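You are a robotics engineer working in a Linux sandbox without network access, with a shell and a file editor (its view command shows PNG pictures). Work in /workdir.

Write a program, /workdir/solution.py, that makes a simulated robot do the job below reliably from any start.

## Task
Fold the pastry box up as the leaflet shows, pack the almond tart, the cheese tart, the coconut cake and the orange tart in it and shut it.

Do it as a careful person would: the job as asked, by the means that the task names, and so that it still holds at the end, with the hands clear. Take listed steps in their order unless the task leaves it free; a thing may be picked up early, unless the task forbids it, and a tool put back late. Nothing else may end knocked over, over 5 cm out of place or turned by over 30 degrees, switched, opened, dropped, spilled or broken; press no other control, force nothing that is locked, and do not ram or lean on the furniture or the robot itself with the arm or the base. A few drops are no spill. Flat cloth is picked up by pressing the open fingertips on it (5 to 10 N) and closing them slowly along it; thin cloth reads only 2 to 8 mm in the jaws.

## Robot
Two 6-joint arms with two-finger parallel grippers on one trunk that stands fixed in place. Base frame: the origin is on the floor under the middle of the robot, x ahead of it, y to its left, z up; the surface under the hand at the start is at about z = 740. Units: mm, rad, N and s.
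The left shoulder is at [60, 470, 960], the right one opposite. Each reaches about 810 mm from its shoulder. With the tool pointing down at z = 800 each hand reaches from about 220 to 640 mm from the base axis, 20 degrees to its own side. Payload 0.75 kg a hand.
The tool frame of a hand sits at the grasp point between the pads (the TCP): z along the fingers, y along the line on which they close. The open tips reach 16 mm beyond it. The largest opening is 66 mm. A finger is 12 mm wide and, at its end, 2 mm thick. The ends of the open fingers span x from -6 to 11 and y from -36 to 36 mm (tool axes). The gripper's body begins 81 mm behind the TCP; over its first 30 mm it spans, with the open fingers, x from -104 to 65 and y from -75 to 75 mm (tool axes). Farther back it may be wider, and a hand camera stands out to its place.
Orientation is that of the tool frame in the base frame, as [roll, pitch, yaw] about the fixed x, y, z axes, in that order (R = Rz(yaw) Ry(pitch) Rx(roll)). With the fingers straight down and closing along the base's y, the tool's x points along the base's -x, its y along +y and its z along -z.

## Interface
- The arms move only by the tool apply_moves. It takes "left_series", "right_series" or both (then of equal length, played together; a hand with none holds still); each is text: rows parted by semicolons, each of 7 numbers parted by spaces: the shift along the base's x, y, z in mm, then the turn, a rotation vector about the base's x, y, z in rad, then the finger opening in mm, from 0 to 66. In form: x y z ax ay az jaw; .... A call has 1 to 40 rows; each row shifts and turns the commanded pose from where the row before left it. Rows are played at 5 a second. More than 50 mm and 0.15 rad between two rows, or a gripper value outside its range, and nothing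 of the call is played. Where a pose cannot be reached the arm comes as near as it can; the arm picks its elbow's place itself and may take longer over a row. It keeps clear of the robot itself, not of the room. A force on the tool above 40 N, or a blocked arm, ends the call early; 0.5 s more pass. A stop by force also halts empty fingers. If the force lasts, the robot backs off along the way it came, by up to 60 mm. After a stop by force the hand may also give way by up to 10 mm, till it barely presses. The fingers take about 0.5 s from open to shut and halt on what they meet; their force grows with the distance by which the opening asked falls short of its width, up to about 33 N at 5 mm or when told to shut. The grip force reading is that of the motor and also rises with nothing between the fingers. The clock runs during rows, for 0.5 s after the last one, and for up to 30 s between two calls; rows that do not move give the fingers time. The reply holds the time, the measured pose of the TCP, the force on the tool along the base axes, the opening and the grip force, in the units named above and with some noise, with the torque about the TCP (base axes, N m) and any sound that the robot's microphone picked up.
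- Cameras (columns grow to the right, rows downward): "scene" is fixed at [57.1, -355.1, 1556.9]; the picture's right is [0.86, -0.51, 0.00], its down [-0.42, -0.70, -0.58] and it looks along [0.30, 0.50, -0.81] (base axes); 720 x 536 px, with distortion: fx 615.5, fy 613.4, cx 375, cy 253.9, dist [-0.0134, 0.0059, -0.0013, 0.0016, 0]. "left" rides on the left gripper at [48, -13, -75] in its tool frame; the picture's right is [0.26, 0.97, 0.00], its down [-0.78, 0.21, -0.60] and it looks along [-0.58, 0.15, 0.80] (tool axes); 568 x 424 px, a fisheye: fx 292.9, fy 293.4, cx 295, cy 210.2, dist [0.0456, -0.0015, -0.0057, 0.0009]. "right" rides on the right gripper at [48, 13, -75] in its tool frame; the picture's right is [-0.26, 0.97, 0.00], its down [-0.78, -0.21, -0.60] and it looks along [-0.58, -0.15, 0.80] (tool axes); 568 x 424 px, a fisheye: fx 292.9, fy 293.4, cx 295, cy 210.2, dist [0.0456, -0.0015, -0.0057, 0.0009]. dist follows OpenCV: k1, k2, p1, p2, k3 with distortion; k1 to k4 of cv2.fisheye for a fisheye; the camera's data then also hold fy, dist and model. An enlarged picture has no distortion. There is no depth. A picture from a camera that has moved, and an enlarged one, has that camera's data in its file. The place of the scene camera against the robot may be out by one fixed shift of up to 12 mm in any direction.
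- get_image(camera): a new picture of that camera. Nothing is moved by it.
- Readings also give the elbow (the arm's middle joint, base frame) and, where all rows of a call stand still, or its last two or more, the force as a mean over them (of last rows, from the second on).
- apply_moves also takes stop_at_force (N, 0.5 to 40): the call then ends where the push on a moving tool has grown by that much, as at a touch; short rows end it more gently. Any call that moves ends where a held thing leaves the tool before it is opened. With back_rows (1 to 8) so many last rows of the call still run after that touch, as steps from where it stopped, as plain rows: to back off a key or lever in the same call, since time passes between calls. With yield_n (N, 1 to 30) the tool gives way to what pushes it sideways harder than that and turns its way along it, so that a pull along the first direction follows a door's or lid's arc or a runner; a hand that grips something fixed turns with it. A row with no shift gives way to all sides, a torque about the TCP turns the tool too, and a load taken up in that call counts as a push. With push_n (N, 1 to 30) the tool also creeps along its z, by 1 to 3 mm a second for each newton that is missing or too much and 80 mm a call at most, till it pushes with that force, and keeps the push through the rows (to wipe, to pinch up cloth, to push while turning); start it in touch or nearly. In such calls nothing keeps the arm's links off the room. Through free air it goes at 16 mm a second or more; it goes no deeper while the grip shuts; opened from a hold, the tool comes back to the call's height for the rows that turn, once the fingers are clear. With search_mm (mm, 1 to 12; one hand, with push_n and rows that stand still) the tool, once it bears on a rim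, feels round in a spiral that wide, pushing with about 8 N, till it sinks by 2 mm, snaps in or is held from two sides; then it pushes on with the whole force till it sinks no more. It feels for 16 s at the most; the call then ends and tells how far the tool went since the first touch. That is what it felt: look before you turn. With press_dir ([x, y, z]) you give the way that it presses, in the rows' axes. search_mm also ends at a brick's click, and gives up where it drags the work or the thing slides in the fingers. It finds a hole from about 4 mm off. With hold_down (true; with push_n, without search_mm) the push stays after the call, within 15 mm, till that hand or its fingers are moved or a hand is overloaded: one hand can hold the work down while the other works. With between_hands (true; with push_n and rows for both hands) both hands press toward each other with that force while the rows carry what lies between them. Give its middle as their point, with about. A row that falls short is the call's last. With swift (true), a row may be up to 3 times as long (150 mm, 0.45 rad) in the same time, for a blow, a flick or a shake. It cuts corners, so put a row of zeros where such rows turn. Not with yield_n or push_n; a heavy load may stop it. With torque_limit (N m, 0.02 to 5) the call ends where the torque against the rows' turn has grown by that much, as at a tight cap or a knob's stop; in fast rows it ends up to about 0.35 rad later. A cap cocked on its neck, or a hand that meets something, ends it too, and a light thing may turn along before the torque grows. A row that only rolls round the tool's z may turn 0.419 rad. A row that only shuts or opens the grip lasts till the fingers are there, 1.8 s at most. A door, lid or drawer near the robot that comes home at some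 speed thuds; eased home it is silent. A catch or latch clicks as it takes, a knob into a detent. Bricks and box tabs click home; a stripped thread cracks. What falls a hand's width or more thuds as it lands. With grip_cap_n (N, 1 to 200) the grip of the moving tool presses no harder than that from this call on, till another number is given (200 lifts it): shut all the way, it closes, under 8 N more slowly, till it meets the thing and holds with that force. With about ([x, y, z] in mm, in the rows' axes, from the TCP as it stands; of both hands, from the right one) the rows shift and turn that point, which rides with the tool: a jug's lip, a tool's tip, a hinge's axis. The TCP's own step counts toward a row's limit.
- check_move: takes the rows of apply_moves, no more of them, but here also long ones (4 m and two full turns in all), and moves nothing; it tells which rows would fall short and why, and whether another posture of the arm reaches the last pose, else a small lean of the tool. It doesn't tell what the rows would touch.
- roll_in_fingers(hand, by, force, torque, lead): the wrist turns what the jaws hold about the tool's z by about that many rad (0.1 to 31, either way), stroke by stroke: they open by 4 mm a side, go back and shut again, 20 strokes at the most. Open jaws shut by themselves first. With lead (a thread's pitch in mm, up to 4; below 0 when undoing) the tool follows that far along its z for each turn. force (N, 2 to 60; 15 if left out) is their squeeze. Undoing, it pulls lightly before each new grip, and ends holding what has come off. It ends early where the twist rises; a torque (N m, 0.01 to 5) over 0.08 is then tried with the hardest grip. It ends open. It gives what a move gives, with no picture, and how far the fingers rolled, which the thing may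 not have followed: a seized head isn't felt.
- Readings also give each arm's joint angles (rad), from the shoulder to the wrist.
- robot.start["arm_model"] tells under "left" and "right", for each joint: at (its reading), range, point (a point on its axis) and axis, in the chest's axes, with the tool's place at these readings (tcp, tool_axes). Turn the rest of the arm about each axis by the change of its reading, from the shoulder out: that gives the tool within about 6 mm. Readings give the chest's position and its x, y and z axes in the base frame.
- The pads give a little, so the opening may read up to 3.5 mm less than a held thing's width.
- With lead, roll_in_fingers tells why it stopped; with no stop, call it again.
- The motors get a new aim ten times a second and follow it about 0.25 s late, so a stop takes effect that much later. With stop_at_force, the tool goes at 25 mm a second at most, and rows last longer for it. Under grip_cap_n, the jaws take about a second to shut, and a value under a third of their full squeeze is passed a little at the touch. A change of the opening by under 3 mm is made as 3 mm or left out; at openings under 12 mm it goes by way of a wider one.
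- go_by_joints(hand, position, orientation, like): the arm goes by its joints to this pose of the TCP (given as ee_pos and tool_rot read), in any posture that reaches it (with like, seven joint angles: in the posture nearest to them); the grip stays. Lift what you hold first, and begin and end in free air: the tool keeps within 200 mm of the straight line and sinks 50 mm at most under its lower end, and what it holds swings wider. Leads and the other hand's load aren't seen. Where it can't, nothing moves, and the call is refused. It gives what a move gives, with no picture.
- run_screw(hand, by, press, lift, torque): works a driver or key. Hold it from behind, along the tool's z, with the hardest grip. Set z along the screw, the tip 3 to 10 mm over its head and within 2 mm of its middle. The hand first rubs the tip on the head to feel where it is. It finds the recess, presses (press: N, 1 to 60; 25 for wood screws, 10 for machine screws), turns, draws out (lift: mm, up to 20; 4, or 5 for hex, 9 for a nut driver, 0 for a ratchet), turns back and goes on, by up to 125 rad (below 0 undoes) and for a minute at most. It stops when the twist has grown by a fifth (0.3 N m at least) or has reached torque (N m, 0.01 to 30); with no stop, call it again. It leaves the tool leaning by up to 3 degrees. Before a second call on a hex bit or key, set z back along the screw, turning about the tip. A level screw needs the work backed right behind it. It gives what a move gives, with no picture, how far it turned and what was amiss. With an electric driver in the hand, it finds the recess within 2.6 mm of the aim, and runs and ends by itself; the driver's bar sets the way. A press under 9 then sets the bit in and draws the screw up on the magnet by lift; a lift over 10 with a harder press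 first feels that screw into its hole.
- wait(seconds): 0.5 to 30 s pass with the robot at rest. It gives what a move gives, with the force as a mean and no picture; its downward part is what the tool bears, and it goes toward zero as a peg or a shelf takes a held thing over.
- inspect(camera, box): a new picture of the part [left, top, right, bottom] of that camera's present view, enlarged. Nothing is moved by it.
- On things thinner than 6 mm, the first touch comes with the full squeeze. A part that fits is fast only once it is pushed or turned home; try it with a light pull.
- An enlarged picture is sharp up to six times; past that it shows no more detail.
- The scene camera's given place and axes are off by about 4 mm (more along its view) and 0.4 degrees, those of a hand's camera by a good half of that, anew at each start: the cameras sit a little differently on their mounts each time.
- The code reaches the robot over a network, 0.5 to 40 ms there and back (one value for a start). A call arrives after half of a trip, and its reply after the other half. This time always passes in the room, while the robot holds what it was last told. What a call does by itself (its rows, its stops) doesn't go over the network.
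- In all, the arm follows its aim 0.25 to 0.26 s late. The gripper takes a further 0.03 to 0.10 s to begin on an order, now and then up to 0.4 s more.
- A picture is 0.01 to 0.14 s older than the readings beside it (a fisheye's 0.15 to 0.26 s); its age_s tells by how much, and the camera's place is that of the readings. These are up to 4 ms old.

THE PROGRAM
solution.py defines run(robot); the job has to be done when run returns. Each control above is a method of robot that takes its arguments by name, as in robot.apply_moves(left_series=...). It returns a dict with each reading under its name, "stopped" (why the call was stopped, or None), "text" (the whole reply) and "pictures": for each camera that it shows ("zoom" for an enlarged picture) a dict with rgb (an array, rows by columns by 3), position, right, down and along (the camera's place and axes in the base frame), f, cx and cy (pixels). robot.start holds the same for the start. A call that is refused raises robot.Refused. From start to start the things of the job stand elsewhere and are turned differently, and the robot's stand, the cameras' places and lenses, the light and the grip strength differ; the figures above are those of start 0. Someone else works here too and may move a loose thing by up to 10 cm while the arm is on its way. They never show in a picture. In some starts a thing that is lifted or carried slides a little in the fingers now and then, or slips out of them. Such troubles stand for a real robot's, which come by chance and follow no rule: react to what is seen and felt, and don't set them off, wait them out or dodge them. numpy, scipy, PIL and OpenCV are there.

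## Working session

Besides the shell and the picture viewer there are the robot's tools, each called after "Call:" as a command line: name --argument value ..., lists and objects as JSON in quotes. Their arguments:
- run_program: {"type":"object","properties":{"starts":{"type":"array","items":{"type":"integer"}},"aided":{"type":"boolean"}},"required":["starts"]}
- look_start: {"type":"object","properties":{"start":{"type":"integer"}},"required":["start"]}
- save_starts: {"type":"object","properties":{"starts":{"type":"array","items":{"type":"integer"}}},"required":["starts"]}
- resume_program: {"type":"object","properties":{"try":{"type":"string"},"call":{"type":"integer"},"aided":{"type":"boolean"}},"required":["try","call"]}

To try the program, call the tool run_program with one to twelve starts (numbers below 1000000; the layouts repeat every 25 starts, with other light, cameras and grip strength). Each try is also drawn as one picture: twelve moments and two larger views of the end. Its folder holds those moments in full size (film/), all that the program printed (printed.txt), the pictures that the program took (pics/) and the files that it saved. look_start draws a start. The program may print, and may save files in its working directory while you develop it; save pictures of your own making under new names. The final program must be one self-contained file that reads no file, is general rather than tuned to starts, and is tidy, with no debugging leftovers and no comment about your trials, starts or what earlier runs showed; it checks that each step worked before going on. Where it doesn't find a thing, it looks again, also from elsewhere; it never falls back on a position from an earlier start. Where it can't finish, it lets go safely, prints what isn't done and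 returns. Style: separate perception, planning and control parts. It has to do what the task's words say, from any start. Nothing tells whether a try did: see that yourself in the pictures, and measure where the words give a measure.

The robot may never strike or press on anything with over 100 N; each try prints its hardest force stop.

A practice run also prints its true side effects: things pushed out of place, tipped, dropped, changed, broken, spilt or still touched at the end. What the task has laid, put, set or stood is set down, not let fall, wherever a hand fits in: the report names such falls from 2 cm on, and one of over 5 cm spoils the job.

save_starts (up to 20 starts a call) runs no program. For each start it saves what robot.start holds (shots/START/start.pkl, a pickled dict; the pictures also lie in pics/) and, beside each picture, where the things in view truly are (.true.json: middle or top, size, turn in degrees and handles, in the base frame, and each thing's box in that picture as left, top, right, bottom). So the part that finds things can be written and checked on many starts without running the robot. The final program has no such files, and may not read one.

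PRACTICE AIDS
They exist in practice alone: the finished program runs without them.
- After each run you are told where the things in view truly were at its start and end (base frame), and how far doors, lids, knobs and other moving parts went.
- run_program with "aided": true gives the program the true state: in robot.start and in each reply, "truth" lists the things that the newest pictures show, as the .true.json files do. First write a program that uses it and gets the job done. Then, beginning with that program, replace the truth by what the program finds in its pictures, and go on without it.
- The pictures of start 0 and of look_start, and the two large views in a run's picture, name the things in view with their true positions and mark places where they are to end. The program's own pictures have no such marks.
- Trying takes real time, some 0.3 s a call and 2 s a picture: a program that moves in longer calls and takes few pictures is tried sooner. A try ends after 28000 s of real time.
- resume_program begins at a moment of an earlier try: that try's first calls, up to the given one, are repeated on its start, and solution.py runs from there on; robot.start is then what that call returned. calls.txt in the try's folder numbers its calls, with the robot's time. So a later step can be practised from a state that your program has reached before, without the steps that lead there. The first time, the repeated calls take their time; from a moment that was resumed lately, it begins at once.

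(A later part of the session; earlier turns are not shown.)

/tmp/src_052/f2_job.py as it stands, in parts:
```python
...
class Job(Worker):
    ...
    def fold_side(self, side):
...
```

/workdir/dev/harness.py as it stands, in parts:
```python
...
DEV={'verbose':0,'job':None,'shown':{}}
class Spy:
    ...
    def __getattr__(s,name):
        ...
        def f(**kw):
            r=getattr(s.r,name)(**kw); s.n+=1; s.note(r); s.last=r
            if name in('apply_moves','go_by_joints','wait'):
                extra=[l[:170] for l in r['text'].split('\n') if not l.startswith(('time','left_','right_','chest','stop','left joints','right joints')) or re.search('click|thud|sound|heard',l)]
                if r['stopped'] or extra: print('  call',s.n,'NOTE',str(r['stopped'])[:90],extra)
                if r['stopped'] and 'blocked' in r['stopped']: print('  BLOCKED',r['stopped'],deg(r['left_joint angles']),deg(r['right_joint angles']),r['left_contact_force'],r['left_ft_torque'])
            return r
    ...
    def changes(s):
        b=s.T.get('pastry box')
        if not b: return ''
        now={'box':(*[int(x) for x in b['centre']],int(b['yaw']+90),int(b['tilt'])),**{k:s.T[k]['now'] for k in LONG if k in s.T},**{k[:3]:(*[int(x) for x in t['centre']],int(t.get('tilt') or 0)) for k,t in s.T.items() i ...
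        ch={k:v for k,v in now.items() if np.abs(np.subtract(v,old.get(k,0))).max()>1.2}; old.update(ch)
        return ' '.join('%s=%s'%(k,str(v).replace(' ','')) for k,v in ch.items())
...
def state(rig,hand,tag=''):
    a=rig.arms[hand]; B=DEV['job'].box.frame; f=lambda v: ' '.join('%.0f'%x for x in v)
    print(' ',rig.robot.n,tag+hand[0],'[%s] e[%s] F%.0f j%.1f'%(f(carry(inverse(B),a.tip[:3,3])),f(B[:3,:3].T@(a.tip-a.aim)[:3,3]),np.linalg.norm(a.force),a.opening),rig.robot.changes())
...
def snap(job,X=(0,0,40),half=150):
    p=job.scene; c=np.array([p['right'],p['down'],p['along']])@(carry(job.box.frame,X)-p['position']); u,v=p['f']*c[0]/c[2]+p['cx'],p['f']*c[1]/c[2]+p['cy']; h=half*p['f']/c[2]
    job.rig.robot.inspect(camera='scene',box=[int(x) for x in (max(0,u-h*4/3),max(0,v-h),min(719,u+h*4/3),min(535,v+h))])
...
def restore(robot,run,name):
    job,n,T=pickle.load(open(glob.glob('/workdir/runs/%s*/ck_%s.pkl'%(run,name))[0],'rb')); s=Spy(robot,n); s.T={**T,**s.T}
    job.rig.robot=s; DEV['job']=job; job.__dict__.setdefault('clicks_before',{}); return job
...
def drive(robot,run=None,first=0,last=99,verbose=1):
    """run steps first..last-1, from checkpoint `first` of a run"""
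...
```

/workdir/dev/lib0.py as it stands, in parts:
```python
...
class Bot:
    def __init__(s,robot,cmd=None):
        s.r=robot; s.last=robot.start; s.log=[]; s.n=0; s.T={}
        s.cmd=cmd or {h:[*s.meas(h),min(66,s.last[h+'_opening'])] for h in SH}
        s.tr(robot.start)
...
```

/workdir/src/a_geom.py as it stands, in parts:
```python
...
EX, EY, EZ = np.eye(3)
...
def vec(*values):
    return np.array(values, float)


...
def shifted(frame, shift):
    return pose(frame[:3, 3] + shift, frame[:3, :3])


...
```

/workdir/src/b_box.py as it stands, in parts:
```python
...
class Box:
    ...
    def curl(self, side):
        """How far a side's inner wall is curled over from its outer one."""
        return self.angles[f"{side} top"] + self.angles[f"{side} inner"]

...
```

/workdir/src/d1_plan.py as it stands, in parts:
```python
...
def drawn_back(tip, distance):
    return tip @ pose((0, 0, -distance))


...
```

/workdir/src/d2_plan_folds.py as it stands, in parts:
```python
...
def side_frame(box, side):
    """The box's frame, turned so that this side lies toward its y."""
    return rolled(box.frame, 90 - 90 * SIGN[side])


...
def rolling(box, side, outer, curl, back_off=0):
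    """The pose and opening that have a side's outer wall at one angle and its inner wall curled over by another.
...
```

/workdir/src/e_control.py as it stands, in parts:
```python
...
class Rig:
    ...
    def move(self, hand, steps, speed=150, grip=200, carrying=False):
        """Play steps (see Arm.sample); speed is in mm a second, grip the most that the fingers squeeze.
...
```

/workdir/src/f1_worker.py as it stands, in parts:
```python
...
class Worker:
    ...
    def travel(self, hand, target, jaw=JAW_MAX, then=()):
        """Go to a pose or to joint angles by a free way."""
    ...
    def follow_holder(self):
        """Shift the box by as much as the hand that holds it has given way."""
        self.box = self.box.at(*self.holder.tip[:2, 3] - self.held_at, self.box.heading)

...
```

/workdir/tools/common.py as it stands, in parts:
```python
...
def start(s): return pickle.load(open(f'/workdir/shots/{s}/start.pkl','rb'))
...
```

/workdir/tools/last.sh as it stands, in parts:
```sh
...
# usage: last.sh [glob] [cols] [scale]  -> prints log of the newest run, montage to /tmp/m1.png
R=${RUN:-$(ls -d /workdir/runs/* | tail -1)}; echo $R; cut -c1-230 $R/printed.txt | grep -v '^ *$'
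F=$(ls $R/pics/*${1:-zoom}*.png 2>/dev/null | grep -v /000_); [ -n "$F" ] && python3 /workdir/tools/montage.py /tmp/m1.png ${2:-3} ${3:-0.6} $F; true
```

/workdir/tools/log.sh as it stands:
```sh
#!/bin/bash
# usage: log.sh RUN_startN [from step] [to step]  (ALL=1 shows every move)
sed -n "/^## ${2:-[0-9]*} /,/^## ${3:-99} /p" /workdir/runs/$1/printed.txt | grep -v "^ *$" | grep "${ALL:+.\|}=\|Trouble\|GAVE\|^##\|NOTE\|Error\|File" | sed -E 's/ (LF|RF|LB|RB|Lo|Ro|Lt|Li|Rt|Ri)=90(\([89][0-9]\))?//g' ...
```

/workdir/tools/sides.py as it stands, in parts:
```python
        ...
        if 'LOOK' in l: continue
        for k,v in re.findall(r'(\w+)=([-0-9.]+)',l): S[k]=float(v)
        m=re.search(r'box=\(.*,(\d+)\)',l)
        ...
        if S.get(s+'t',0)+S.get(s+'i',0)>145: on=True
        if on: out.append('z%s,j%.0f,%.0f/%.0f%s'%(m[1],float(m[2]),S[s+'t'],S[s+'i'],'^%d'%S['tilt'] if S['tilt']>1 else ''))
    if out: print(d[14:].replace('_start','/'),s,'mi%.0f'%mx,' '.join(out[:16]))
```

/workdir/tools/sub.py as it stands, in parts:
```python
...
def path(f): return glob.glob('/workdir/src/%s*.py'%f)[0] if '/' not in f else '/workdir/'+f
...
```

View /tmp/m1.png

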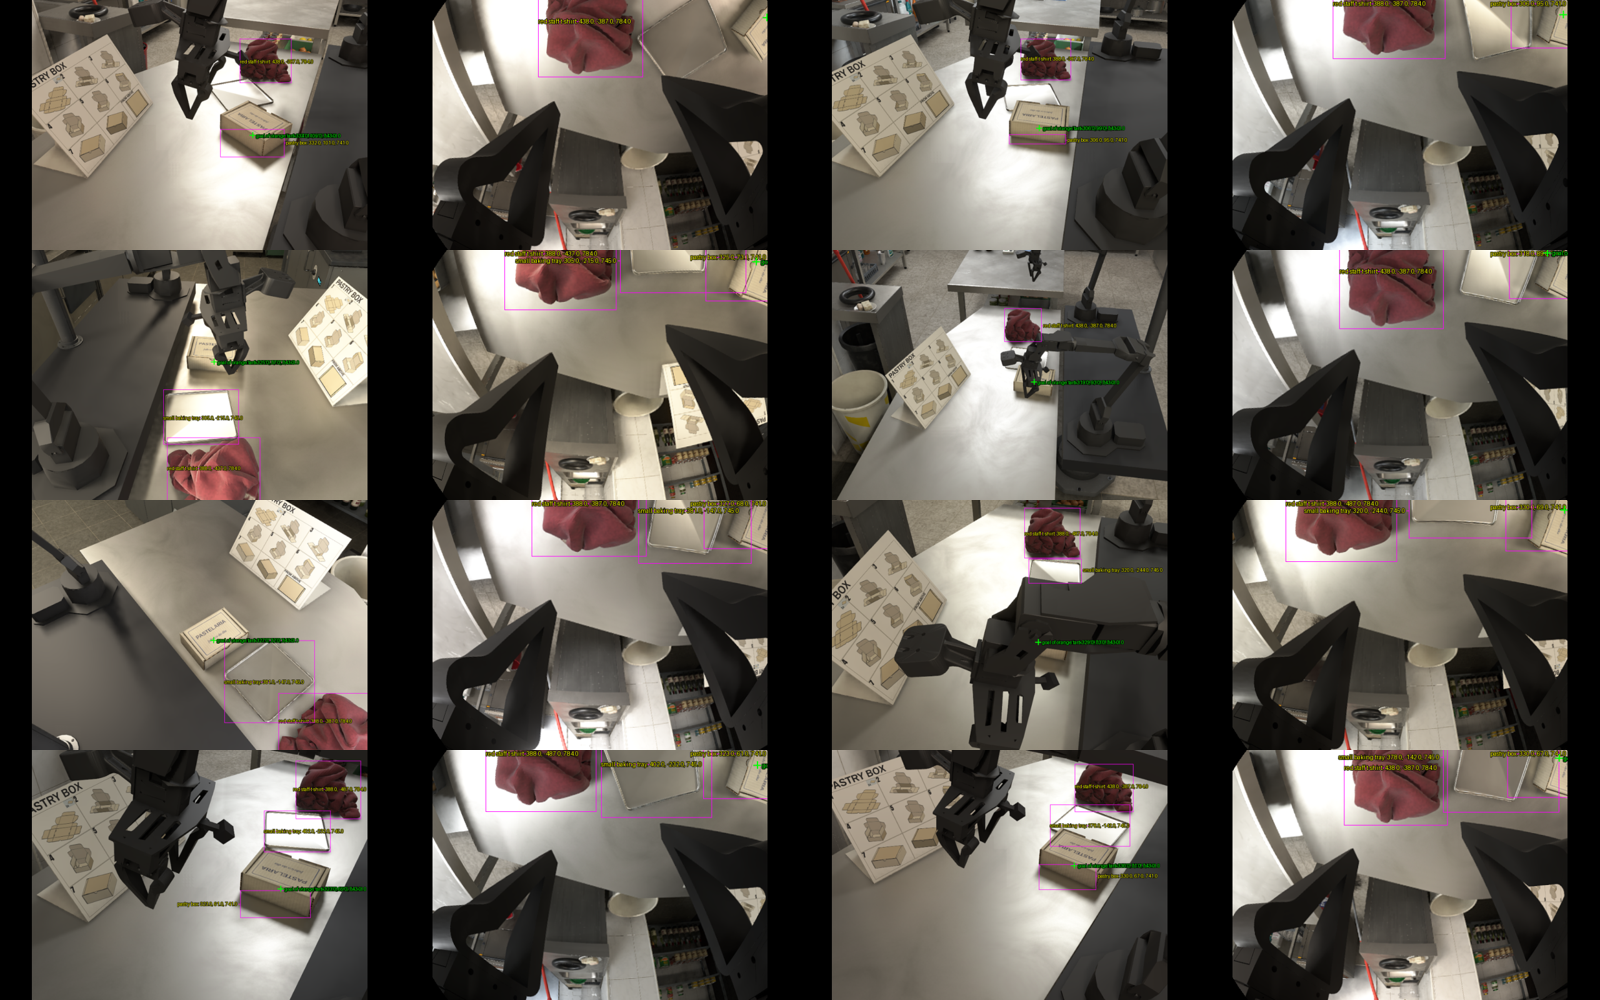

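```bash
cd /workdir && cat > solution.py <<'PY'
import sys; sys.path.insert(0,'/workdir/dev')
from harness import *
@guarded
def run(robot):
    job=drive(robot,None,0,9)
PY
```

```text
(no output)
```

Call:
run_program --starts '[102]' --aided true

```text
start 102: the program ran to its end; ended at 522 s after 278 calls; force stops 0; side effects: none; picture: runs/083_start102/film.png
truly, at the start (base frame, mm): pastry box middle [382.0, 119.0, 741.0], turned -63.0 degrees; almond tart middle [345.0, -190.0, 755.0], turned 0.0 degrees; pastry box inside top [386.0, 121.0, 743.0], turned -63.0 degrees; cheese tart middle [345.0, -280.0, 755.0], turned 40.0 degrees; coconut cake middle [445.0, -190.0, 755.0], turned 80.0 degrees; orange tart middle [445.0, -280.0, 755.0], turned 120.0 degrees; red staff t-shirt middle [438.0, -487.0, 784.0], its own corners (two of the hem, then the upper outer ends) [[429.0, -393.0, 744.0], [457.0, -497.0, 742.0], [308.0, -406.0, 752.0], [497.0, -417.0, 741.0]], the middle of its top edge [405.0, -598.0, 745.0], 12% lying open; small baking tray middle [395.0, -235.0, 745.0], turned -90.0 degrees; pastry box front wall middle [296.0, 76.0, 741.0], turned to 0.0 degrees (shut 90.0, open 0.0); pastry box right front ear middle [350.0, -31.0, 741.0], turned to -0.0 degrees (shut 90.0, open 0.0); pastry box right outer wall middle [438.0, 8.0, 741.0], turned to 0.0 degrees (shut 90.0, open 0.0); pastry box right wall top middle [453.0, -22.0, 741.0], turned to 0.0 degrees (shut 90.0, open 0.0); pastry box right inner wall middle [468.0, -52.0, 741.0], turned to 0.0 degrees (shut 90.0, open 0.0); pastry box back wall middle [469.0, 163.0, 741.0], turned to -0.0 degrees (shut 90.0, open 0.0); pastry box right back ear middle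 [521.0, 55.0, 741.0], turned to 0.0 degrees (shut 90.0, open 0.0); pastry box left front ear middle [243.0, 184.0, 741.0], turned to -0.0 degrees (shut 90.0, open 0.0)
truly, at the end (base frame, mm): pastry box middle [363.0, 253.0, 742.0], turned -97.0 degrees; almond tart middle [345.0, -190.0, 755.0], turned 0.0 degrees; pastry box inside top [367.0, 253.0, 743.0], turned -97.0 degrees; cheese tart middle [345.0, -280.0, 755.0], turned 40.0 degrees; coconut cake middle [445.0, -190.0, 755.0], turned 80.0 degrees; orange tart middle [445.0, -280.0, 755.0], turned 120.0 degrees; pastry box left wall top middle [374.0, 343.0, 802.0], turned to 94.9 degrees (shut 90.0, open 0.0); pastry box left lid wing middle [445.0, 348.0, 869.0], turned to 1.2 degrees (shut 90.0, open 0.0); pastry box tuck flap middle [434.0, 244.0, 959.0], turned to -0.0 degrees (shut 90.0, open 0.0); pastry box front wall middle [296.0, 262.0, 772.0], turned to 88.8 degrees (shut 90.0, open 0.0); pastry box left outer wall middle [375.0, 346.0, 772.0], turned to 89.6 degrees (shut 90.0, open 0.0); pastry box left inner wall middle [374.0, 339.0, 772.0], turned to 84.4 degrees (shut 90.0, open 0.0); pastry box lid middle [432.0, 244.0, 867.0], turned to 0.9 degrees (shut 90.0, open 0.0); pastry box left back ear middle [412.0, 338.0, 772.0], turned to 89.6 degrees (shut 90.0, open 0.0); pastry box back wall middle [430.0, 244.0, 772.0], turned to 87.9 degrees (shut 90.0, open 0.0); pastry box right front ear middle [275.0, 145.0, 771.0], turned to -11.7 degrees (shut 90.0, open 0.0)
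truly, parts that move: pastry box front wall turns from 90 (shut) to 0 (open) degrees: 0 at the start, 0 to 149.2 on the way, 88.8 at the end; pastry box right front ear turns from 90 (shut) to 0 (open) degrees: -0 at the start, -31.9 to 1 on the way, -11.7 at the end; pastry box right outer wall turns from 90 (shut) to 0 (open) degrees: 0 at the start, -1.7 to 1.4 on the way, 0.6 at the end; pastry box right wall top turns from 90 (shut) to 0 (open) degrees: 0 at the start, -0.5 to 0.5 on the way, 0.3 at the end; pastry box right inner wall turns from 90 (shut) to 0 (open) degrees: 0 at the start, 0 to 0.8 on the way, 0.2 at the end; pastry box back wall turns from 90 (shut) to 0 (open) degrees: -0 at the start, -0 to 145.6 on the way, 87.9 at the end; pastry box right back ear turns from 90 (shut) to 0 (open) degrees: 0 at the start, -22.2 to 0.5 on the way, -8.6 at the end; pastry box left front ear turns from 90 (shut) to 0 (open) degrees: -0 at the start, -32.7 to 148.3 on the way, 89.6 at the end
```

```bash
cd /workdir && W=150 tools/log.sh 083_start102 2 9 | cut -c1-150
```

```text
## 2 raising the back wall
  83 r [31 -202 2] e[11 19 36] F21 j65.9 box=(305,286,742,-3,0)
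  87 l [99 104 23] e[0 -1 0] F9 j3.5 LB=53.2
  92 l [49 115 29] e[1 -0 1] F8 j2.0 box=(304,288,741,-6,0) B=132.7 LB=-8.6
  94 l [74 117 34] e[2 1 1] F8 j2.0 box=(307,288,746,-5,3) B=79.1 LF=2.6 LB=6.4 Lo=2.8
  96 l [78 165 72] e[1 1 0] F8 j30.0 box=(306,287,741,-5,0) B=72.4 LF=1.1 Lo=0.3
  102 LOOK 0.79 [311.8 289.6  -4.7] [306. 287.  -5.] B=73 LB=8 0.9s
== ck 3 call 102 t 171.1
## 3 squaring the back wall
  108 l [34 69 37] e[3 1 1] F11 j0.0 box=(304,286,742,-5,0) B=128.7 LB=0.5 Lt=1.3
  109 l [30 69 33] e[4 1 3] F10 j0.0 B=134.8
  110 wait l [30 69 33] e[4 1 2] F10 j0.0 LB=-0.9
  111 l [29 69 32] e[4 1 3] F13 j0.0 B=136.7 RB=-2.0
  112 wait l [29 69 31] e[4 1 3] F10 j0.0 B=137.9 LB=-4.7 RB=-4.5
  113 l [28 69 30] e[4 1 3] F14 j0.0 B=139.5 LB=-6.5 RB=-6.1
  114 wait l [28 68 29] e[4 0 3] F13 j0.0 LB=-10.5 RB=-9.3
  115 l [27 68 28] e[5 0 4] F17 j0.0 B=142.4 LB=-13.0 RB=-11.6
  116 wait l [26 68 27] e[4 0 3] F14 j0.0 B=143.8 LB=-18.4 RB=-16.4
  117 wait l [26 68 26] e[3 0 2] F12 j0.0 B=145.6 LB=-23.9 RB=-22.2
  118 l [59 69 50] e[0 1 -0] F10 j0.0 B=95.3 LB=-3.4 RB=-8.7
  119 l [87 68 46] e[-0 0 -1] F12 j0.0 B=85.5
  129 LOOK 0.81 [310.  288.8  -4.3] [305. 287.  -5.] B=84 LB=-5(-3) RB=-10 1.4s
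== ck 4 call 129 t 224.7
## 4 making room for the front wall
  133 l [73 116 31] e[1 0 -2] F4 j2.0 box=(307,288,742,-6,0)
  134 l [103 115 33] e[-1 0 -1] F13 j2.0 box=(374,287,743,-21,1) B=83.7
  135 l [81 167 72] e[1 3 -1] F15 j30.0 box=(374,287,741,-21,0)
  142 LOOK 0.82 [379.6 289.9 -20.6] [374. 287. -21.] B=83 LB=-4 RB=-10 1.0s
== ck 5 call 142 t 250.0
## 5 raising the front wall
  150 l [-91 81 52] e[-4 4 -2] F11 j65.9 LF=60.8
  151 l [-93 141 61] e[-1 1 -1] F7 j65.9 LF=27.3
  157 LOOK 0.83 [378.8 288.5 -20.1] [373. 286. -21.] B=83 LF=28 LB=-4 RB=-10 0.4s
  163 l [-100 103 22] e[-1 -2 -1] F5 j2.9 LF=54.0
  168 l [-49 113 30] e[-1 -2 2] F11 j2.1 box=(377,285,744,-21,2) F=129.3 B=82.3 LF=-11.8
  170 l [-73 114 34] e[-1 -2 1] F13 j2.0 box=(375,285,744,-20,2) F=76.7 LF=3.5
  171 l [-75 114 34] e[-3 -2 1] F11 j2.0 box=(361,262,743,-7,1) LF=-2.4
  172 l [-79 164 71] e[-2 -0 -0] F9 j30.0 box=(361,262,741,-7,0) F=74.8
  178 LOOK 0.87 [366.  264.7  -6.6] [361. 262.  -7.] F=77(75) B=82 LF=-2 LB=-4 RB=-10 0.9s
== ck 6 call 178 t 312.4
## 6 squaring the front wall
  184 l [-33 21 36] e[-2 -1 0] F13 j0.0 box=(362,260,741,-8,0) F=138.4 RF=-2.7
  185 l [-29 21 34] e[-2 -1 3] F23 j0.0 F=141.7 LF=-7.9 RF=-7.4
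  186 wait l [-28 21 33] e[-1 -1 2] F16 j0.0 F=143.9 LF=-17.4 RF=-15.6
  187 l [-26 21 31] e[-1 -1 2] F20 j0.0 F=145.9 LF=-20.5 RF=-18.8
  188 wait l [-26 20 30] e[-1 -2 2] F15 j0.0 LF=-25.8 RF=-24.1
  189 l [-25 21 28] e[-1 -1 2] F19 j0.0 F=148.5 LF=-28.0 RF=-26.7
  190 wait l [-25 21 28] e[-1 -1 2] F15 j0.0 box=(364,259,741,-8,0) LF=-31.2 RF=-29.5
  191 wait l [-24 20 28] e[0 -2 2] F13 j0.0 LF=-32.7 RF=-31.9
  192 l [-59 23 48] e[-0 1 -2] F12 j0.0 F=103.6 LF=-5.5 RF=-15.4
  193 l [-87 23 49] e[-0 1 -1] F11 j0.0 F=89.1
  203 LOOK 0.90 [369.7 261.8  -7.8] [364. 259.  -8.] F=91(89) B=82 LF=-8(-6) RF=-14 LB=-4 RB=-10 1.3s
== ck 7 call 203 t 357.6
## 7 folding the left ears
  206 r [0 -189 3] e[9 23 36] F22 j65.9 box=(362,258,742,-8,0)
  209 l [36 132 12] e[1 2 -0] F12 j0.0 LB=39.2
  210 l [17 100 12] e[1 2 -0] F12 j0.0 LB=79.7
  211 l [24 62 11] e[-1 1 -1] F9 j0.0 B=83.5 LB=129.6
  212 l [37 47 12] e[-0 -0 -0] F12 j0.0 B=79.9 LB=154.8
  214 l [12 162 73] e[1 -0 -1] F8 j0.0 LB=92.1
  218 l [-50 57 35] e[1 -5 -1] F13 j2.1 box=(364,257,742,-8,0) F=90.4 LF=147.7 Ro=-1.7
  220 l [-34 87 35] e[-1 -3 -1] F9 j2.0.3
  221 l [-33 90 97] e[-1 1 -1] F7 j22.0 LF=88.4
  230 LOOK 0.88 [369.  259.3  -7.9] [364. 257.  -8.] F=91(89) B=80 LF=88 RF=-14 LB=92 RB=-10 1.0s
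== ck 8 call 230 t 432.8
## 8 folding the left side
  234 r [-69 -72 47] e[-1 0 1] F14 j2.7 RF=-13.2 Ro=-0.2
  235 r [-71 -74 48] e[3 26 56] F25 j2.7 box=(361,259,742,-6,0) F=85.1
  238 l [84 160 175] e[-0 0 -3] F12 j0.0 B=86.2
  241 r [-59 -72 66] e[0 -0 1] F20 j2.5 box=(367,257,753,-8,8) F=89.7 Ro=1.4
  242 l [-37 181 26] e[-0 4 -2] F12 j65.9 Lo=2.2
  243 r [-68 -74 48] e[6 26 56] F26 j2.7 box=(366,256,743,-8,1) F=86.7 RF=-10.5 Lo=6.3 Lt=3.2 Li=2.8
  244 l [-38 171 57] e[-1 2 -3] F13 j65.9 Lo=15.6 Lt=7.8 Li=6.9
  245 l [-38 173 58] e[-1 3 -2] F5 j3.6 box=(364,256,742,-7,1) Lo=28.4 Lt=9.9 Li=9.0
  246 l [-38 172 58] e[-1 2 -2] F5 j2.1 Lt=11.4 Li=11.8
  247 l [-37 165 63] e[3 15 2] F13 j2.0 Lo=33.2 Li=10.5
  248 l [-39 148 70] e[2 14 2] F14 j2.8 Lt=43.3 Li=9.2
  249 l [-42 127 67] e[-1 10 1] F14 j2.5 box=(361,251,744,-6,2) F=90.3 Lo=31.0 Lt=76.1 Li=4.7
  250 l [-37 145 57] e[-2 -13 -2] F11 j2.9 box=(363,248,744,-8,2) RF=-7.6 Lo=17.7 Lt=70.3 Li=14.2
  251 l [-35 142 47] e[0 -16 -2] F9 j3.1 Lo=9.8 Li=33.4
  252 l [-38 135 66] e[-1 -2 -2] F13 j2.1 box=(362,250,743,-7,1) F=88.7 Lo=29.5 Lt=59.5 Li=21.7
  253 l [-39 116 84] e[-2 0 -2] F11 j2.0 RF=-9.4 Lo=53.7 Lt=44.2 Li=15.5
  254 l [-44 167 108] e[-0 -0 -1] F8 j30.0 Lo=22.8 Lt=37.5 Li=13.4
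  257 l [-25 129 58] e[0 3 -2] F12 j48.3 B=81.4 Lo=56.0 Lt=55.9 Li=17.3
  258 l [-26 78 54] e[-1 1 -0] F11 j54.3.0.4 Lt=59.5 Li=19.1
  259 l [-24 73 41] e[1 -0 1] F4 j46.3 LB=94.7 Lt=73.5 Li=42.1
  260 l [-23 82 17] e[2 -0 1] F6 j27.6 B=85.0 LB=89.4 Lo=88.9 Lt=91.6 Li=67.4
  261 l [-25 90 20] e[-0 0 0] F10 j8.7 Lt=71.6 Li=108.5
  262 l [-25 90 19] e[0 -0 3] F20 j8.7 box=(361,250,741,-7,0) Lt=76.4 Li=103.9
  call 263 NOTE None ['heard: click, click']
  263 l [-25 90 17] e[0 -0 4] F26 j9.0 B=86.3 Lt=80.1 Li=100.3
  268 l [-31 69 59] e[14 -11 15] F29 j37.5 Lt=95.2 Li=84.1
  278 LOOK 0.82 [367.8 255.4  -7. ] [363. 253.  -7.] F=91(89) B=90(88) lid=-2(1) RF=-14(-12) RB=-10 1.0s
== ck 9 call 278 t 521.7
```

```bash
cd /workdir && cat > tools/walls.py <<'E'
"""walls.py GLOBS: per run the peak and rest of the walls, and the back wall through the left side"""
import sys,glob,re
for d in sorted(sum([glob.glob('/workdir/runs/%s*'%g) for g in sys.argv[1].split(',')],[])):
    S={}; step=None; peak={3:[0],6:[0]}; rest={}; seen={}; tr={}; b8=[]; dx=''; lid=0; n={3:0,6:0}
    for l in open(d+'/printed.txt'):
        if l.startswith('##'):
            if step is not None: rest[step]=dict(S)
            step=int(l.split()[1])
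        if 'Trouble' in l:
            tr[step]=tr.get(step,0)+1
            if step in peak: peak[step].append(0)
        if 'LOOK' in l:
            m=re.findall(r'\[([^]]*)\]',l)
            if step==3 and len(m)>1: dx='%.0f'%(float(m[0].split()[0])-float(m[1].split()[0]))
            for k,v in re.findall(r' (B|F)=([-0-9.]+)',l): seen[step,k]=v
            continue
        for k,v in re.findall(r'(\w+)=([-0-9.]+)',l): S[k]=float(v)
        if step in peak: peak[step][-1]=max(peak[step][-1],S.get('B' if step==3 else 'F',0))
        if step==8 and re.search(r' B=| lid=',l) and len(b8)<6: b8.append('%.0f/%.0f'%(S.get('B',0),S.get('lid',0)))
    if 7 in rest: print(d[14:].replace('_start','/').ljust(8),'dx',dx,'B',peak[3],rest[3].get('B'),'seen',seen.get((3,'B')),'| F',peak[6],rest[6].get('F'),'seen',seen.get((6,'F')),'| B7',rest[7].get('B'),' '.join(b8),'TROUBLE8' if 8 in tr else '')
E
python3 tools/walls.py 072,073,074,079,083
```

```text
072/1    dx -4 B [155.0] 93.5 seen 93 | F [150.2] 89.7 seen 92 | B7 84.0 82/0 92/1 88/1 86/1 85/1 91/1 TROUBLE8
072/10   dx 2 B [148.0] 87.6 seen 87 | F [147.7] 88.8 seen 88 | B7 82.4 81/0 TROUBLE8
072/11   dx 6 B [148.9] 88.4 seen 87 | F [147.4] 87.2 seen 86 | B7 82.6 89/0 83/0 89/0 88/0 86/0 84/0 TROUBLE8
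072/17   dx -3 B [150.7] 89.9 seen 90 | F [152.2] 87.9 seen 90 | B7 83.5 91/1 85/1 86/1 88/1 88/-2 
072/4    dx -5 B [148.6] 88.1 seen 87 | F [147.3] 81.2 seen 83 | B7 83.4 89/0 84/0 86/0 88/0 88/-2 
072/5    dx 3 B [148.8] 88.3 seen 87 | F [148.3] 88.5 seen 91 | B7 83.6 82/0 TROUBLE8
072/6    dx 1 B [147.9] 87.5 seen 87 | F [146.8] 86.7 seen 89 | B7 82.4 88/2 83/2 85/2 87/2 87/-1 
072/8    dx 4 B [151.9] 90.9 seen 90 | F [146.9] 87.2 seen 89 | B7 85.1 88/0 
073/1    dx -4 B [155.0] 93.4 seen 92 | F [145.8] 86.9 seen 90 | B7 84.8 92/1 88/1 86/1 89/-1 TROUBLE8
073/10   dx 2 B [148.0] 87.6 seen 88 | F [148.0] 88.3 seen 87 | B7 82.4 88/0 84/0 86/0 88/0 88/-2 
073/11   dx 7 B [151.9] 90.9 seen 90 | F [150.8] 90.1 seen 89 | B7 83.6 86/0 85/0 TROUBLE8
073/12   dx 0 B [146.6] 86.4 seen 85 | F [152.7] 91.1 seen 94 | B7 81.1 79/0 87/0 82/0 84/0 82/0 84/-1 TROUBLE8
073/13   dx -4 B [153.5] 92.2 seen 91 | F [150.5] 89.8 seen 92 | B7 86.9 82/0 92/1 86/1 88/1 88/-1 
073/4    dx -5 B [147.9] 87.6 seen 86 | F [148.0] 88.3 seen 91 | B7 82.0 88/0 84/0 86/0 88/0 88/-2 
073/5    dx 4 B [152.9] 91.7 seen 91 | F [148.3] 89.3 seen 91 | B7 86.0 82/0 92/1 85/1 87/1 88/-1 
073/8    dx 3 B [148.5] 88.1 seen 87 | F [151.3] 90.3 seen 93 | B7 81.9 89/1 84/1 86/1 88/1 88/-1 
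074/10   dx 2 B [148.0] 87.6 seen 87 | F [147.7] 88.1 seen 87 | B7 82.5 88/0 83/0 86/0 88/0 
074/11   dx 7 B [149.5] 88.9 seen 89 | F [149.9] 89.5 seen 89 | B7 82.9 90/0 85/0 86/0 88/0 
074/12   dx -0 B [147.5] 87.1 seen 86 | F [149.9] 89.4 seen 92 | B7 81.7 88/2 82/2 83/2 86/2 88/2 88/0 
074/14   dx -4 B [150.5] 89.7 seen 90 | F [151.9, 149.7] 90.6 seen 90 | B7 83.8 90/1 85/1 86/1 88/1 88/0 
074/16   dx -4 B [155.3] 93.6 seen 93 | F [150.1] 89.6 seen 92 | B7 82.6 92/1 89/1 
074/18   dx 2 B [110.9, 150.8] 89.9 seen 90 | F [151.9] 90.6 seen 92 | B7 83.1 81/-0 91/1 86/1 88/1 88/-2 91/1 TROUBLE8
074/19   dx -7 B [153.6] 92.0 seen 92 | F [147.9] 88.3 seen 91 | B7 87.7 84/0 92/1 86/1 88/1 88/-0 
074/21   dx -9 B [151.3] 90.3 seen 90 | F [150.3] 89.7 seen 88 | B7 84.6 91/1 85/1 88/1 88/0 
079/27   dx 4 B [148.9] 88.3 seen 87 | F [147.9] 89.0 seen 91 | B7 84.1 82/0 89/0 84/0 86/0 88/0 
079/28   dx -4 B [151.9] 90.8 seen 90 | F [148.2] 88.4 seen 91 | B7 84.6 83/0 91/1 86/1 88/1 
079/32   dx -1 B [152.4] 91.3 seen 90 | F [150.9] 85.9 seen 88 | B7 85.2 91/1 86/1 88/1 
079/34   dx -12 B [153.7] 92.3 seen 92 | F [150.0] 89.5 seen 92 | B7 86.1 82/0 92/1 87/1 88/1 
079/40   dx 7 B [152.5] 91.3 seen 90 | F [146.9] 87.6 seen 87 | B7 85.7 84/0 92/1 88/1 
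079/45   dx -9 B [150.6] 89.7 seen 90 | F [151.1] 89.5 seen 90 | B7 85.3 83/0 90/1 84/1 86/1 88/1 
079/48   dx -10 B [152.3] 91.0 seen 90 | F [149.4] 89.8 seen 92 | B7 86.6 82/0 91/2 87/2 
079/49   dx -5 B [149.6] 89.0 seen 88 | F [150.1] 89.6 seen 92 | B7 83.4 90/0 85/0 86/0 88/0 
083/102  dx 5 B [145.6] 85.5 seen 84 | F [148.5] 89.1 seen 91 | B7 79.9 86/0 81/0 85/0 86/0 
```

```bash
cd /workdir && sed -n 252,335p runs/082_start102/calls.txt | awk '{printf "%s:%s%s ", $1,$2,substr($4,1,1)} END{print ""}'; echo; sed -n 226,278p runs/083_start102/calls.txt | awk '{printf "%s:%s%s ", $1,$2,substr($4,1,1)} END{print ""}'
cat > solution.py <<'PY'
import sys; sys.path.insert(0,'/workdir/dev')
from harness import *
@guarded
def run(robot):
    s=Spy(robot)
    for k in ('left','right'): print(k,robot.start[k+'_ee_pos'],robot.start[k+'_opening'],robot.start[k+'_contact_force'])
    for c in ('scene','left','right'): s.get_image(camera=c)
    print(s.changes())
PY
```

```text
252:485.6a 253:488.0a 254:489.3a 255:490.4a 256:493.9a 257:496.1a 258:497.1w 259:497.1g 260:499.3a 261:500.3w 262:500.4g 263:505.6a 264:507.0a 265:507.9a 266:509.2a 267:511.3a 268:514.5a 269:516.2a 270:520.3a 271:523.7a 272:524.6a 273:526.4a 274:527.9a 275:530.0a 276:531.2a 277:533.7a 278:534.6a 279:535.5a 280:537.0a 281:538.7a 282:539.7a 283:540.6a 284:541.5a 285:542.3a 286:545.4a 287:548.9a 288:550.5a 289:552.4a 290:554.7a 291:556.9a 292:560.5a 293:561.2a 294:562.1a 295:563.3a 296:564.2a 297:565.1a 298:566.1a 299:567.2a 300:569.2a 301:570.3a 302:571.1g 303:573.7a 304:574.7w 305:574.7g 306:576.9a 307:578.0w 308:578.0g 309:596.0a 310:597.0a 311:597.9a 312:598.9a 313:601.2a 314:602.1g 315:605.7a 316:607.9a 317:608.9w 318:608.9g 319:611.1a 320:612.1w 321:612.2g 322:622.1a 323:623.2a 324:624.2a 325:625.9a 326:627.9a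 327:631.1a 328:632.7a 329:636.4a 330:639.8a 331:641.3a 332:642.9a 333:644.6a 334:646.9a 335:650.0a 

226:429.3w 227:429.4g 228:431.8a 229:432.8w 230:432.8g 231:437.7a 232:438.8a 233:440.0a 234:441.3a 235:443.2a 236:446.5a 237:448.0a 238:452.1a 239:455.5a 240:456.5a 241:458.2a 242:459.8a 243:461.9a 244:463.2a 245:465.9a 246:466.8a 247:467.5a 248:469.1a 249:470.8a 250:471.7a 251:472.7a 252:473.6a 253:474.3a 254:477.4a 255:480.9a 256:482.4a 257:484.4a 258:486.1a 259:488.2a 260:491.3a 261:492.6a 262:493.5a 263:494.5a 264:496.0a 265:497.1a 266:502.7a 267:503.4a 268:505.4a 269:506.5a 270:508.4a 271:509.6a 272:514.1a 273:517.5a 274:518.5w 275:518.5g 276:520.7a 277:521.7w 278:521.7g 
```

Call:
resume_program --try "082_start102" --call 291 --aided true

```text
start 102: the program ran to its end; ended at 557 s after 3 calls; force stops 0; side effects: pastry box front is still touched; pastry box right front ear is still touched; pastry box left side is still touched; pastry box left inner is still touched; picture: runs/084_start102/film.png
truly, at the start (base frame, mm): pastry box middle [382.0, 119.0, 741.0], turned -63.0 degrees; almond tart middle [345.0, -190.0, 755.0], turned 0.0 degrees; pastry box inside top [386.0, 121.0, 743.0], turned -63.0 degrees; cheese tart middle [345.0, -280.0, 755.0], turned 40.0 degrees; coconut cake middle [445.0, -190.0, 755.0], turned 80.0 degrees; orange tart middle [445.0, -280.0, 755.0], turned 120.0 degrees; red staff t-shirt middle [438.0, -487.0, 784.0], its own corners (two of the hem, then the upper outer ends) [[429.0, -393.0, 744.0], [457.0, -497.0, 742.0], [308.0, -406.0, 752.0], [497.0, -417.0, 741.0]], the middle of its top edge [405.0, -598.0, 745.0], 12% lying open; small baking tray middle [395.0, -235.0, 745.0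], turned -90.0 degrees; pastry box front wall middle [296.0, 76.0, 741.0], turned to 0.0 degrees (shut 90.0, open 0.0); pastry box right front ear middle [350.0, -31.0, 741.0], turned to -0.0 degrees (shut 90.0, open 0.0); pastry box right outer wall middle [438.0, 8.0, 741.0], turned to 0.0 degrees (shut 90.0, open 0.0); pastry box right wall top middle [453.0, -22.0, 741.0], turned to 0.0 degrees (shut 90.0, open 0.0); pastry box right inner wall middle [468.0, -52.0, 741.0], turned to 0.0 degrees (shut 90.0, open 0.0); pastry box back wall middle [469.0, 163.0, 741.0], turned to -0.0 degrees (shut 90.0, open 0.0); pastry box right back ear middle [521.0, 55.0, 741.0], turned to 0.0 degrees (shut 90.0, open 0.0); pastry box left front ear middle [243.0, 184.0, 741.0], turned to -0.0 degrees (shut 90.0, open 0.0)
truly, at the end (base frame, mm): pastry box middle [371.0, 257.0, 742.0], turned -97.0 degrees; almond tart middle [345.0, -190.0, 755.0], turned 0.0 degrees; pastry box inside top [375.0, 257.0, 743.0], turned -97.0 degrees; cheese tart middle [345.0, -280.0, 755.0], turned 40.0 degrees; coconut cake middle [445.0, -190.0, 755.0], turned 80.0 degrees; orange tart middle [445.0, -280.0, 755.0], turned 120.0 degrees; pastry box left wall top middle [383.0, 346.0, 804.0], turned to 69.2 degrees (shut 90.0, open 0.0); pastry box left inner wall middle [379.0, 317.0, 791.0], turned to 48.5 degrees (shut 90.0, open 0.0); pastry box left outer wall middle [383.0, 350.0, 772.0], turned to 90.4 degrees (shut 90.0, open 0.0); pastry box left front ear middle [345.0, 351.0, 772.0], turned to 90.0 degrees (shut 90.0, open 0.0); pastry box right front ear middle [284.0, 148.0, 771.0], turned to -10.5 degrees (shut 90.0, open 0.0); pastry box left back ear middle [423.0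, 339.0, 775.0], turned to 94.7 degrees (shut 90.0, open 0.0); pastry box front wall middle [304.0, 266.0, 772.0], turned to 87.8 degrees (shut 90.0, open 0.0); pastry box right outer wall middle [355.0, 134.0, 742.0], turned to 0.5 degrees (shut 90.0, open 0.0); pastry box right wall top middle [351.0, 101.0, 742.0], turned to -0.1 degrees (shut 90.0, open 0.0); pastry box back wall middle [442.0, 248.0, 772.0], turned to 81.7 degrees (shut 90.0, open 0.0)
truly, parts that move: pastry box front wall turns from 90 (shut) to 0 (open) degrees: 0 at the start, 0 to 154 on the way, 87.8 at the end; pastry box right front ear turns from 90 (shut) to 0 (open) degrees: -0 at the start, -50.5 to 0.9 on the way, -10.5 at the end; pastry box right outer wall turns from 90 (shut) to 0 (open) degrees: 0 at the start, -2.4 to 1.3 on the way, 0.5 at the end; pastry box right wall top turns from 90 (shut) to 0 (open) degrees: 0 at the start, -0.3 to 0.6 on the way, -0.1 at the end; pastry box right inner wall turns from 90 (shut) to 0 (open) degrees: 0 at the start, 0 to 1.2 on the way, 0.1 at the end; pastry box back wall turns from 90 (shut) to 0 (open) degrees: -0 at the start, -0.2 to 143.9 on the way, 81.7 at the end; pastry box right back ear turns from 90 (shut) to 0 (open) degrees: 0 at the start, -17.4 to 0.4 on the way, -4.6 at the end; pastry box left front ear turns from 90 (shut) to 0 (open) degrees: -0 at the start, -50.8 to 145.6 on the way, 90 at the end
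```

Call:
resume_program --try "082_start102" --call 299 --aided true

```text
start 102: the program ran to its end; ended at 567 s after 3 calls; force stops 0; side effects: pastry box front is still touched; pastry box right front ear is still touched; pastry box left side is still touched; pastry box left inner is still touched; picture: runs/085_start102/film.png
truly, at the start (base frame, mm): pastry box middle [382.0, 119.0, 741.0], turned -63.0 degrees; almond tart middle [345.0, -190.0, 755.0], turned 0.0 degrees; pastry box inside top [386.0, 121.0, 743.0], turned -63.0 degrees; cheese tart middle [345.0, -280.0, 755.0], turned 40.0 degrees; coconut cake middle [445.0, -190.0, 755.0], turned 80.0 degrees; orange tart middle [445.0, -280.0, 755.0], turned 120.0 degrees; red staff t-shirt middle [438.0, -487.0, 784.0], its own corners (two of the hem, then the upper outer ends) [[429.0, -393.0, 744.0], [457.0, -497.0, 742.0], [308.0, -406.0, 752.0], [497.0, -417.0, 741.0]], the middle of its top edge [405.0, -598.0, 745.0], 12% lying open; small baking tray middle [395.0, -235.0, 745.0], turned -90.0 degrees; pastry box front wall middle [296.0, 76.0, 741.0], turned to 0.0 degrees (shut 90.0, open 0.0); pastry box right front ear middle [350.0, -31.0, 741.0], turned to -0.0 degrees (shut 90.0, open 0.0); pastry box right outer wall middle [438.0, 8.0, 741.0], turned to 0.0 degrees (shut 90.0, open 0.0); pastry box right wall top middle [453.0, -22.0, 741.0], turned to 0.0 degrees (shut 90.0, open 0.0); pastry box right inner wall middle [468.0, -52.0, 741.0], turned to 0.0 degrees (shut 90.0, open 0.0); pastry box back wall middle [469.0, 163.0, 741.0], turned to -0.0 degrees (shut 90.0, open 0.0); pastry box right back ear middle [521.0, 55.0, 741.0], turned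 to 0.0 degrees (shut 90.0, open 0.0); pastry box left front ear middle [243.0, 184.0, 741.0], turned to -0.0 degrees (shut 90.0, open 0.0)
truly, at the end (base frame, mm): pastry box middle [369.0, 255.0, 741.0], turned -96.0 degrees; almond tart middle [345.0, -190.0, 755.0], turned 0.0 degrees; pastry box inside top [373.0, 255.0, 743.0], turned -96.0 degrees; cheese tart middle [345.0, -280.0, 755.0], turned 40.0 degrees; coconut cake middle [445.0, -190.0, 755.0], turned 80.0 degrees; orange tart middle [445.0, -280.0, 755.0], turned 120.0 degrees; pastry box left outer wall middle [379.0, 348.0, 772.0], turned to 90.0 degrees (shut 90.0, open 0.0); pastry box left inner wall middle [378.0, 341.0, 775.0], turned to 110.8 degrees (shut 90.0, open 0.0); pastry box left front ear middle [341.0, 349.0, 772.0], turned to 89.6 degrees (shut 90.0, open 0.0); pastry box left wall top middle [379.0, 344.0, 804.0], turned to 69.3 degrees (shut 90.0, open 0.0); pastry box right front ear middle [282.0, 145.0, 770.0], turned to -12.1 degrees (shut 90.0, open 0.0); pastry box front wall middle [302.0, 262.0, 772.0], turned to 87.5 degrees (shut 90.0, open 0.0); pastry box right outer wall middle [356.0, 132.0, 742.0], turned to 0.5 degrees (shut 90.0, open 0.0); pastry box right wall top middle [352.0, 98.0, 742.0], turned to -0.1 degrees (shut 90.0, open 0.0); pastry box back wall middle [438.0, 248.0, 772.0], turned to 83.6 degrees (shut 90.0, open 0.0); pastry box right inner wall middle [348.0, 65.0, 742.0], turned to 0.1 degrees (shut 90.0, open 0.0)
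truly, parts that move: pastry box front wall turns from 90 (shut) to 0 (open) degrees: 0 at the start, 0 to 88.5 on the way, 87.5 at the end; pastry box right front ear turns from 90 (shut) to 0 (open) degrees: -0 at the start, -12.6 to -0 on the way, -12.1 at the end; pastry box right outer wall turns from 90 (shut) to 0 (open) degrees: 0 at the start, 0 to 0.5 on the way, 0.5 at the end; pastry box right wall top turns from 90 (shut) to 0 (open) degrees: 0 at the start, -0.1 to 0 on the way, -0.1 at the end; pastry box right inner wall turns from 90 (shut) to 0 (open) degrees: 0 at the start, 0 to 0.1 on the way, 0.1 at the end; pastry box back wall turns from 90 (shut) to 0 (open) degrees: -0 at the start, -0 to 83.6 on the way, 83.6 at the end; pastry box right back ear turns from 90 (shut) to 0 (open) degrees: 0 at the start, 0 to 0 on the way, 0 at the end; pastry box left front ear turns from 90 (shut) to 0 (open) degrees: -0 at the start, -0 to 90 on the way, 89.6 at the end
```

```bash
cd /workdir; for r in 083_start102 079_start45 079_start48 074_start12 079_start49; do echo $r; ALL=1 W=120 tools/log.sh $r 8 9 | awk '/j30.0/{on=1} on{print; n++} n>=8{exit}'; done; cat dev/bodygap.py | head -40
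```

```text
083_start102
  254 l [-44 167 108] e[-0 -0 -1] F8 j30.0 Lo=22.8 Lt=37.5 Li=13.4
  257 l [-25 129 58] e[0 3 -2] F12 j48.3 B=81.4 Lo=56.0 Lt=55.9 Li=17.3
  258 l [-26 78 54] e[-1 1 -0] F11 j54.3.0.4 Lt=59.5 Li=19.1
  259 l [-24 73 41] e[1 -0 1] F4 j46.3 LB=94.7 Lt=73.5 Li=42.1
  260 l [-23 82 17] e[2 -0 1] F6 j27.6 B=85.0 LB=89.4 Lo=88.9 Lt=91.6 Li=67.4
  261 l [-25 90 20] e[-0 0 0] F10 j8.7 Lt=71.6 Li=108.5
  262 l [-25 90 19] e[0 -0 3] F20 j8.7 box=(361,250,741,-7,0) Lt=76.4 Li=103.9
  call 263 NOTE None ['heard: click, click']
079_start45
  258 l [-45 168 108] e[-1 0 -1] F8 j30.0 box=(377,260,742,-6,0) F=87.5 Lo=19.7 Lt=39.4 Li=16.7
  261 l [-23 131 59] e[2 5 -0] F13 j48.4 B=84.5 Lo=46.0 Lt=60.8 Li=22.9
  262 l [-22 81 55] e[3 3 2] F10 j54.6 Lo=82.8 Li=24.7
  263 l [-22 71 43] e[3 -2 2] F7 j45.2.0.4 Lt=83.2 Li=31.5
  264 l [-22 81 19] e[3 -0 3] F10 j25.7 B=86.0 Lt=98.6 Li=60.3
  265 l [-25 90 23] e[-0 -0 1] F12 j8.6 RF=-11.0 Lt=70.4 Li=109.7
  266 l [-24 90 22] e[1 0 4] F21 j8.6 
  267 l [-23 90 22] e[2 -0 6] F30 j8.6 Lt=73.4 Li=106.8
079_start48
  253 l [-43 169 107] e[1 2 -3] F7 j30.0 Lo=22.3 Lt=38.1 Li=12.3
  256 l [-23 129 58] e[2 3 -2] F13 j47.8 B=87.0 Lo=56.3 Lt=55.8 Li=15.7
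  257 l [-22 79 52] e[3 1 -1] F11 j53.7.0.0.4 Lt=62.9 Li=17.9
  258 l [-23 72 40] e[2 -1 -0] F5 j45.6 Lt=91.9 Li=24.4
  259 l [-22 81 19] e[3 -0 3] F12 j26.2 Lt=99.1 Li=59.5
  260 l [-25 90 21] e[0 0 0] F7 j8.4 F=87.6 Lt=71.5 Li=108.6
  call 261 NOTE None ['heard: click, click']
  261 l [-25 90 19] e[-0 0 1] F10 j9.5 Lt=80.3 Li=100.0
074_start12
079_start49
from dry import *
import dry
old=DryRig.move; OUT={}
def move(s,hand,steps,speed=150,grip=200,**k):
    a=s.arms[hand]; sm=a.sample(steps,speed); f=sys._getframe(1)
    while f.f_code.co_name in('travel','take','let_go','pinch','settle','carry_pastry'): f=f.f_back
    names=list(PANELS)+['table','stand']
    for q,j in sm:
        P=arm_points(hand,q,j); n=len(FINGER); keep=np.r_[FINGER[:,2]<-45,FINGER[:,2]<-45,np.ones(len(P)-2*n,bool)]
        g=gaps(P[keep],s.job.box).min(1)
        for nm,x in zip(names,g):
            if x<8: k_=(STEP[0],f.f_code.co_name,hand[0]); OUT.setdefault(k_,{}); OUT[k_][nm]=min(round(x),OUT[k_].get(nm,99))
    if sm: a.goal=a.read=sm[-1][0]; a.jaw=sm[-1][1]; a.opening=max(a.jaw,2); s.clicks+=1
DryRig.move=move; STEP=[0]
l=int(sys.argv[1]); job=DryJob(LAY[l]); job.T=layout(l); C=tray_corners(job.T); H.find_tray=lambda *a:np.linspace(C,np.roll(C,1,0),12).reshape(-1,3)
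job.clicked=lambda side: sys._getframe(1).f_code.co_name!='fold_side' or job.box.curl(side)>100
for i,(name,step) in list(enumerate(job.steps()))[1:]: STEP[0]=i; step()
for k,v in OUT.items(): print(k,v)
```

```bash
cd /workdir && sed -n 1,75p src/d1_plan.py
```

```text
# ---------------------------------------------------------------------------
# Planning: where the hands go to look, and ways that keep them clear of things
# ---------------------------------------------------------------------------

PARKED = {"left": rad([-10, -22, 105, 0, 85, 0]), "right": rad([15, -10, 90, 0, 90, 0])}
EYE = {"left": vec(45.5, -13, -91), "right": vec(45.5, 13, -91)}

# Swing and tilt of the fingers, their spin (degrees), and the camera's distance.
CALIBRATION_GAZES = {
    "left": [(-75, 50, 30, 450), (-60, 45, 90, 400), (-60, 40, 60, 360), (-105, 30, -15, 390),
             (-30, 15, -45, 360), (30, 25, -90, 350), (90, 35, -90, 350), (150, 5, 60, 320)],
    "right": [(-15, 40, 90, 400), (-30, 30, 60, 450), (45, 45, -30, 450), (45, 50, -45, 420),
              (30, 50, -60, 450), (30, 40, -60, 440)],
}
FOLDING_GAZES = [(-70, 40, 20, 370), (-20, 12, -20, 370), (-110, 28, -10, 390), (-50, 45, 60, 420)]
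PACKING_GAZES = [(-15, 30, -15, 330), (35, 30, 35, 330), (10, 20, 0, 400), (60, 25, 60, 400)]
# Where in the box's frame the cameras go when it faces away from the robot.
FAR_EYES = [("left", (-130, -170, 290)), ("right", (-130, 190, 270)), ("right", (-40, 260, 270)), ("left", (-30, -250, 290))]
TRAY_TARGETS = [(420, -180), (330, -120), (520, -120), (340, -290), (520, -290), (420, 20)]


def bearing_from(hand, point):
    """The heading of the arm's plane when it reaches for a point."""
    return deg(np.arctan2(*(point - SHOULDER[hand])[1::-1]))


def gaze(hand, target, swing, tilt, spin, distance):
    """The hand pose from which its camera sees a target between the fingertips."""
    heading = bearing_from(hand, target)
    return (pointing(target, leaning(heading + swing, tilt), level(heading + 90 + spin))
            @ pose(unit(EYE[hand]) * distance - EYE[hand]))


def reachable(hand, tip):
    try:
        joints = backward(hand, tip)
    except Unreachable:
        return False
    return within_range(joints, JOINT_MARGIN) and min(joints[2], joints[4]) > rad(20)


def watching(hand, eye, target):
    """The most upright pose of a hand whose camera sees a target from a place."""
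    for tilt in range(0, 51, 10):
        along = leaning(bearing_from(hand, eye), tilt)
        tip = pointing(eye, along, np.cross(target - eye, along)) @ pose(-EYE[hand])
        if reachable(hand, tip):
            break
    return tip


def box_gazes(box):
    """Hands and their poses for looking into the box, whichever way it faces."""
    if abs(wrap(rad(box.heading))) < rad(52):
        gazes = [("left", gaze("left", box.frame[:3, 3] + (0, 30, 20), *spec)) for spec in FOLDING_GAZES]
    elif abs(wrap(rad(box.heading))) < rad(120):
        gazes = [("right", gaze("right", carry(box.frame, (20, 0, 50)), *spec)) for spec in PACKING_GAZES]
    else:
        lid, ears = (40, 0, 100), (42, -88, 50)
        targets = {"left": lid if box.fast("right outer") else ears, "right": lid}
        gazes = [(hand, watching(hand, *carry(box.frame, [eye, targets[hand]]))) for hand, eye in FAR_EYES]
    return [(hand, tip) for hand, tip in gazes if reachable(hand, tip)]


def table_gaze(target):
    """The right hand's pose for looking down on the table about a point."""
    for tilt in (-8, 4, 16, 28):
        tip = gaze("right", vec(*target[:2], TABLE), 0, tilt, 0, 430)
        if reachable("right", tip):
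            break
    return tip


def drawn_back(tip, distance):
    return tip @ pose((0, 0, -distance))
```

```bash
cd /workdir && cat > solution.py <<'PY'
import sys; sys.path.insert(0,'/workdir/dev')
from harness import *
@guarded
def run(robot):
    job=restore(robot,'083_start102',8); DEV['verbose']=1
    def roll_side(side):
        self=job
        self.follow_holder()
        start = vec(self.box.angles[f"{side} outer"], self.box.curl(side))
        first, jaw = rolling(self.box, side, *start - (2, 6), 14)
        outside = shifted(first, 45 * side_frame(self.box, side)[:3, 1] + 5 * EZ)
        self.travel("left", drawn_back(outside, 50), jaw); state(self.rig,'left','travel ')
        self.rig.move('left',[outside],120); self.rig.move('left',[first],120); snap(job,(40,90,100),170)
        for angles in ((36, 54), (50, 57), (64, 62), (77, 72), (86, 88), (88,104)):
            self.rig.move("left", [rolling(self.box, side, *np.maximum(angles, start))], 60); print('     B',self.rig.robot.T['B']['now'],'lid',self.rig.robot.T['lid']['now'],'Lw',self.rig.robot.T.get('Lw',{}).get('now'))
            if angles[0] in (50,64): snap(job,(40,90,100),170)
        raise KeyError
    job.roll_side=roll_side
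    job.fold_side('left')
PY
```

```text
(no output)
```

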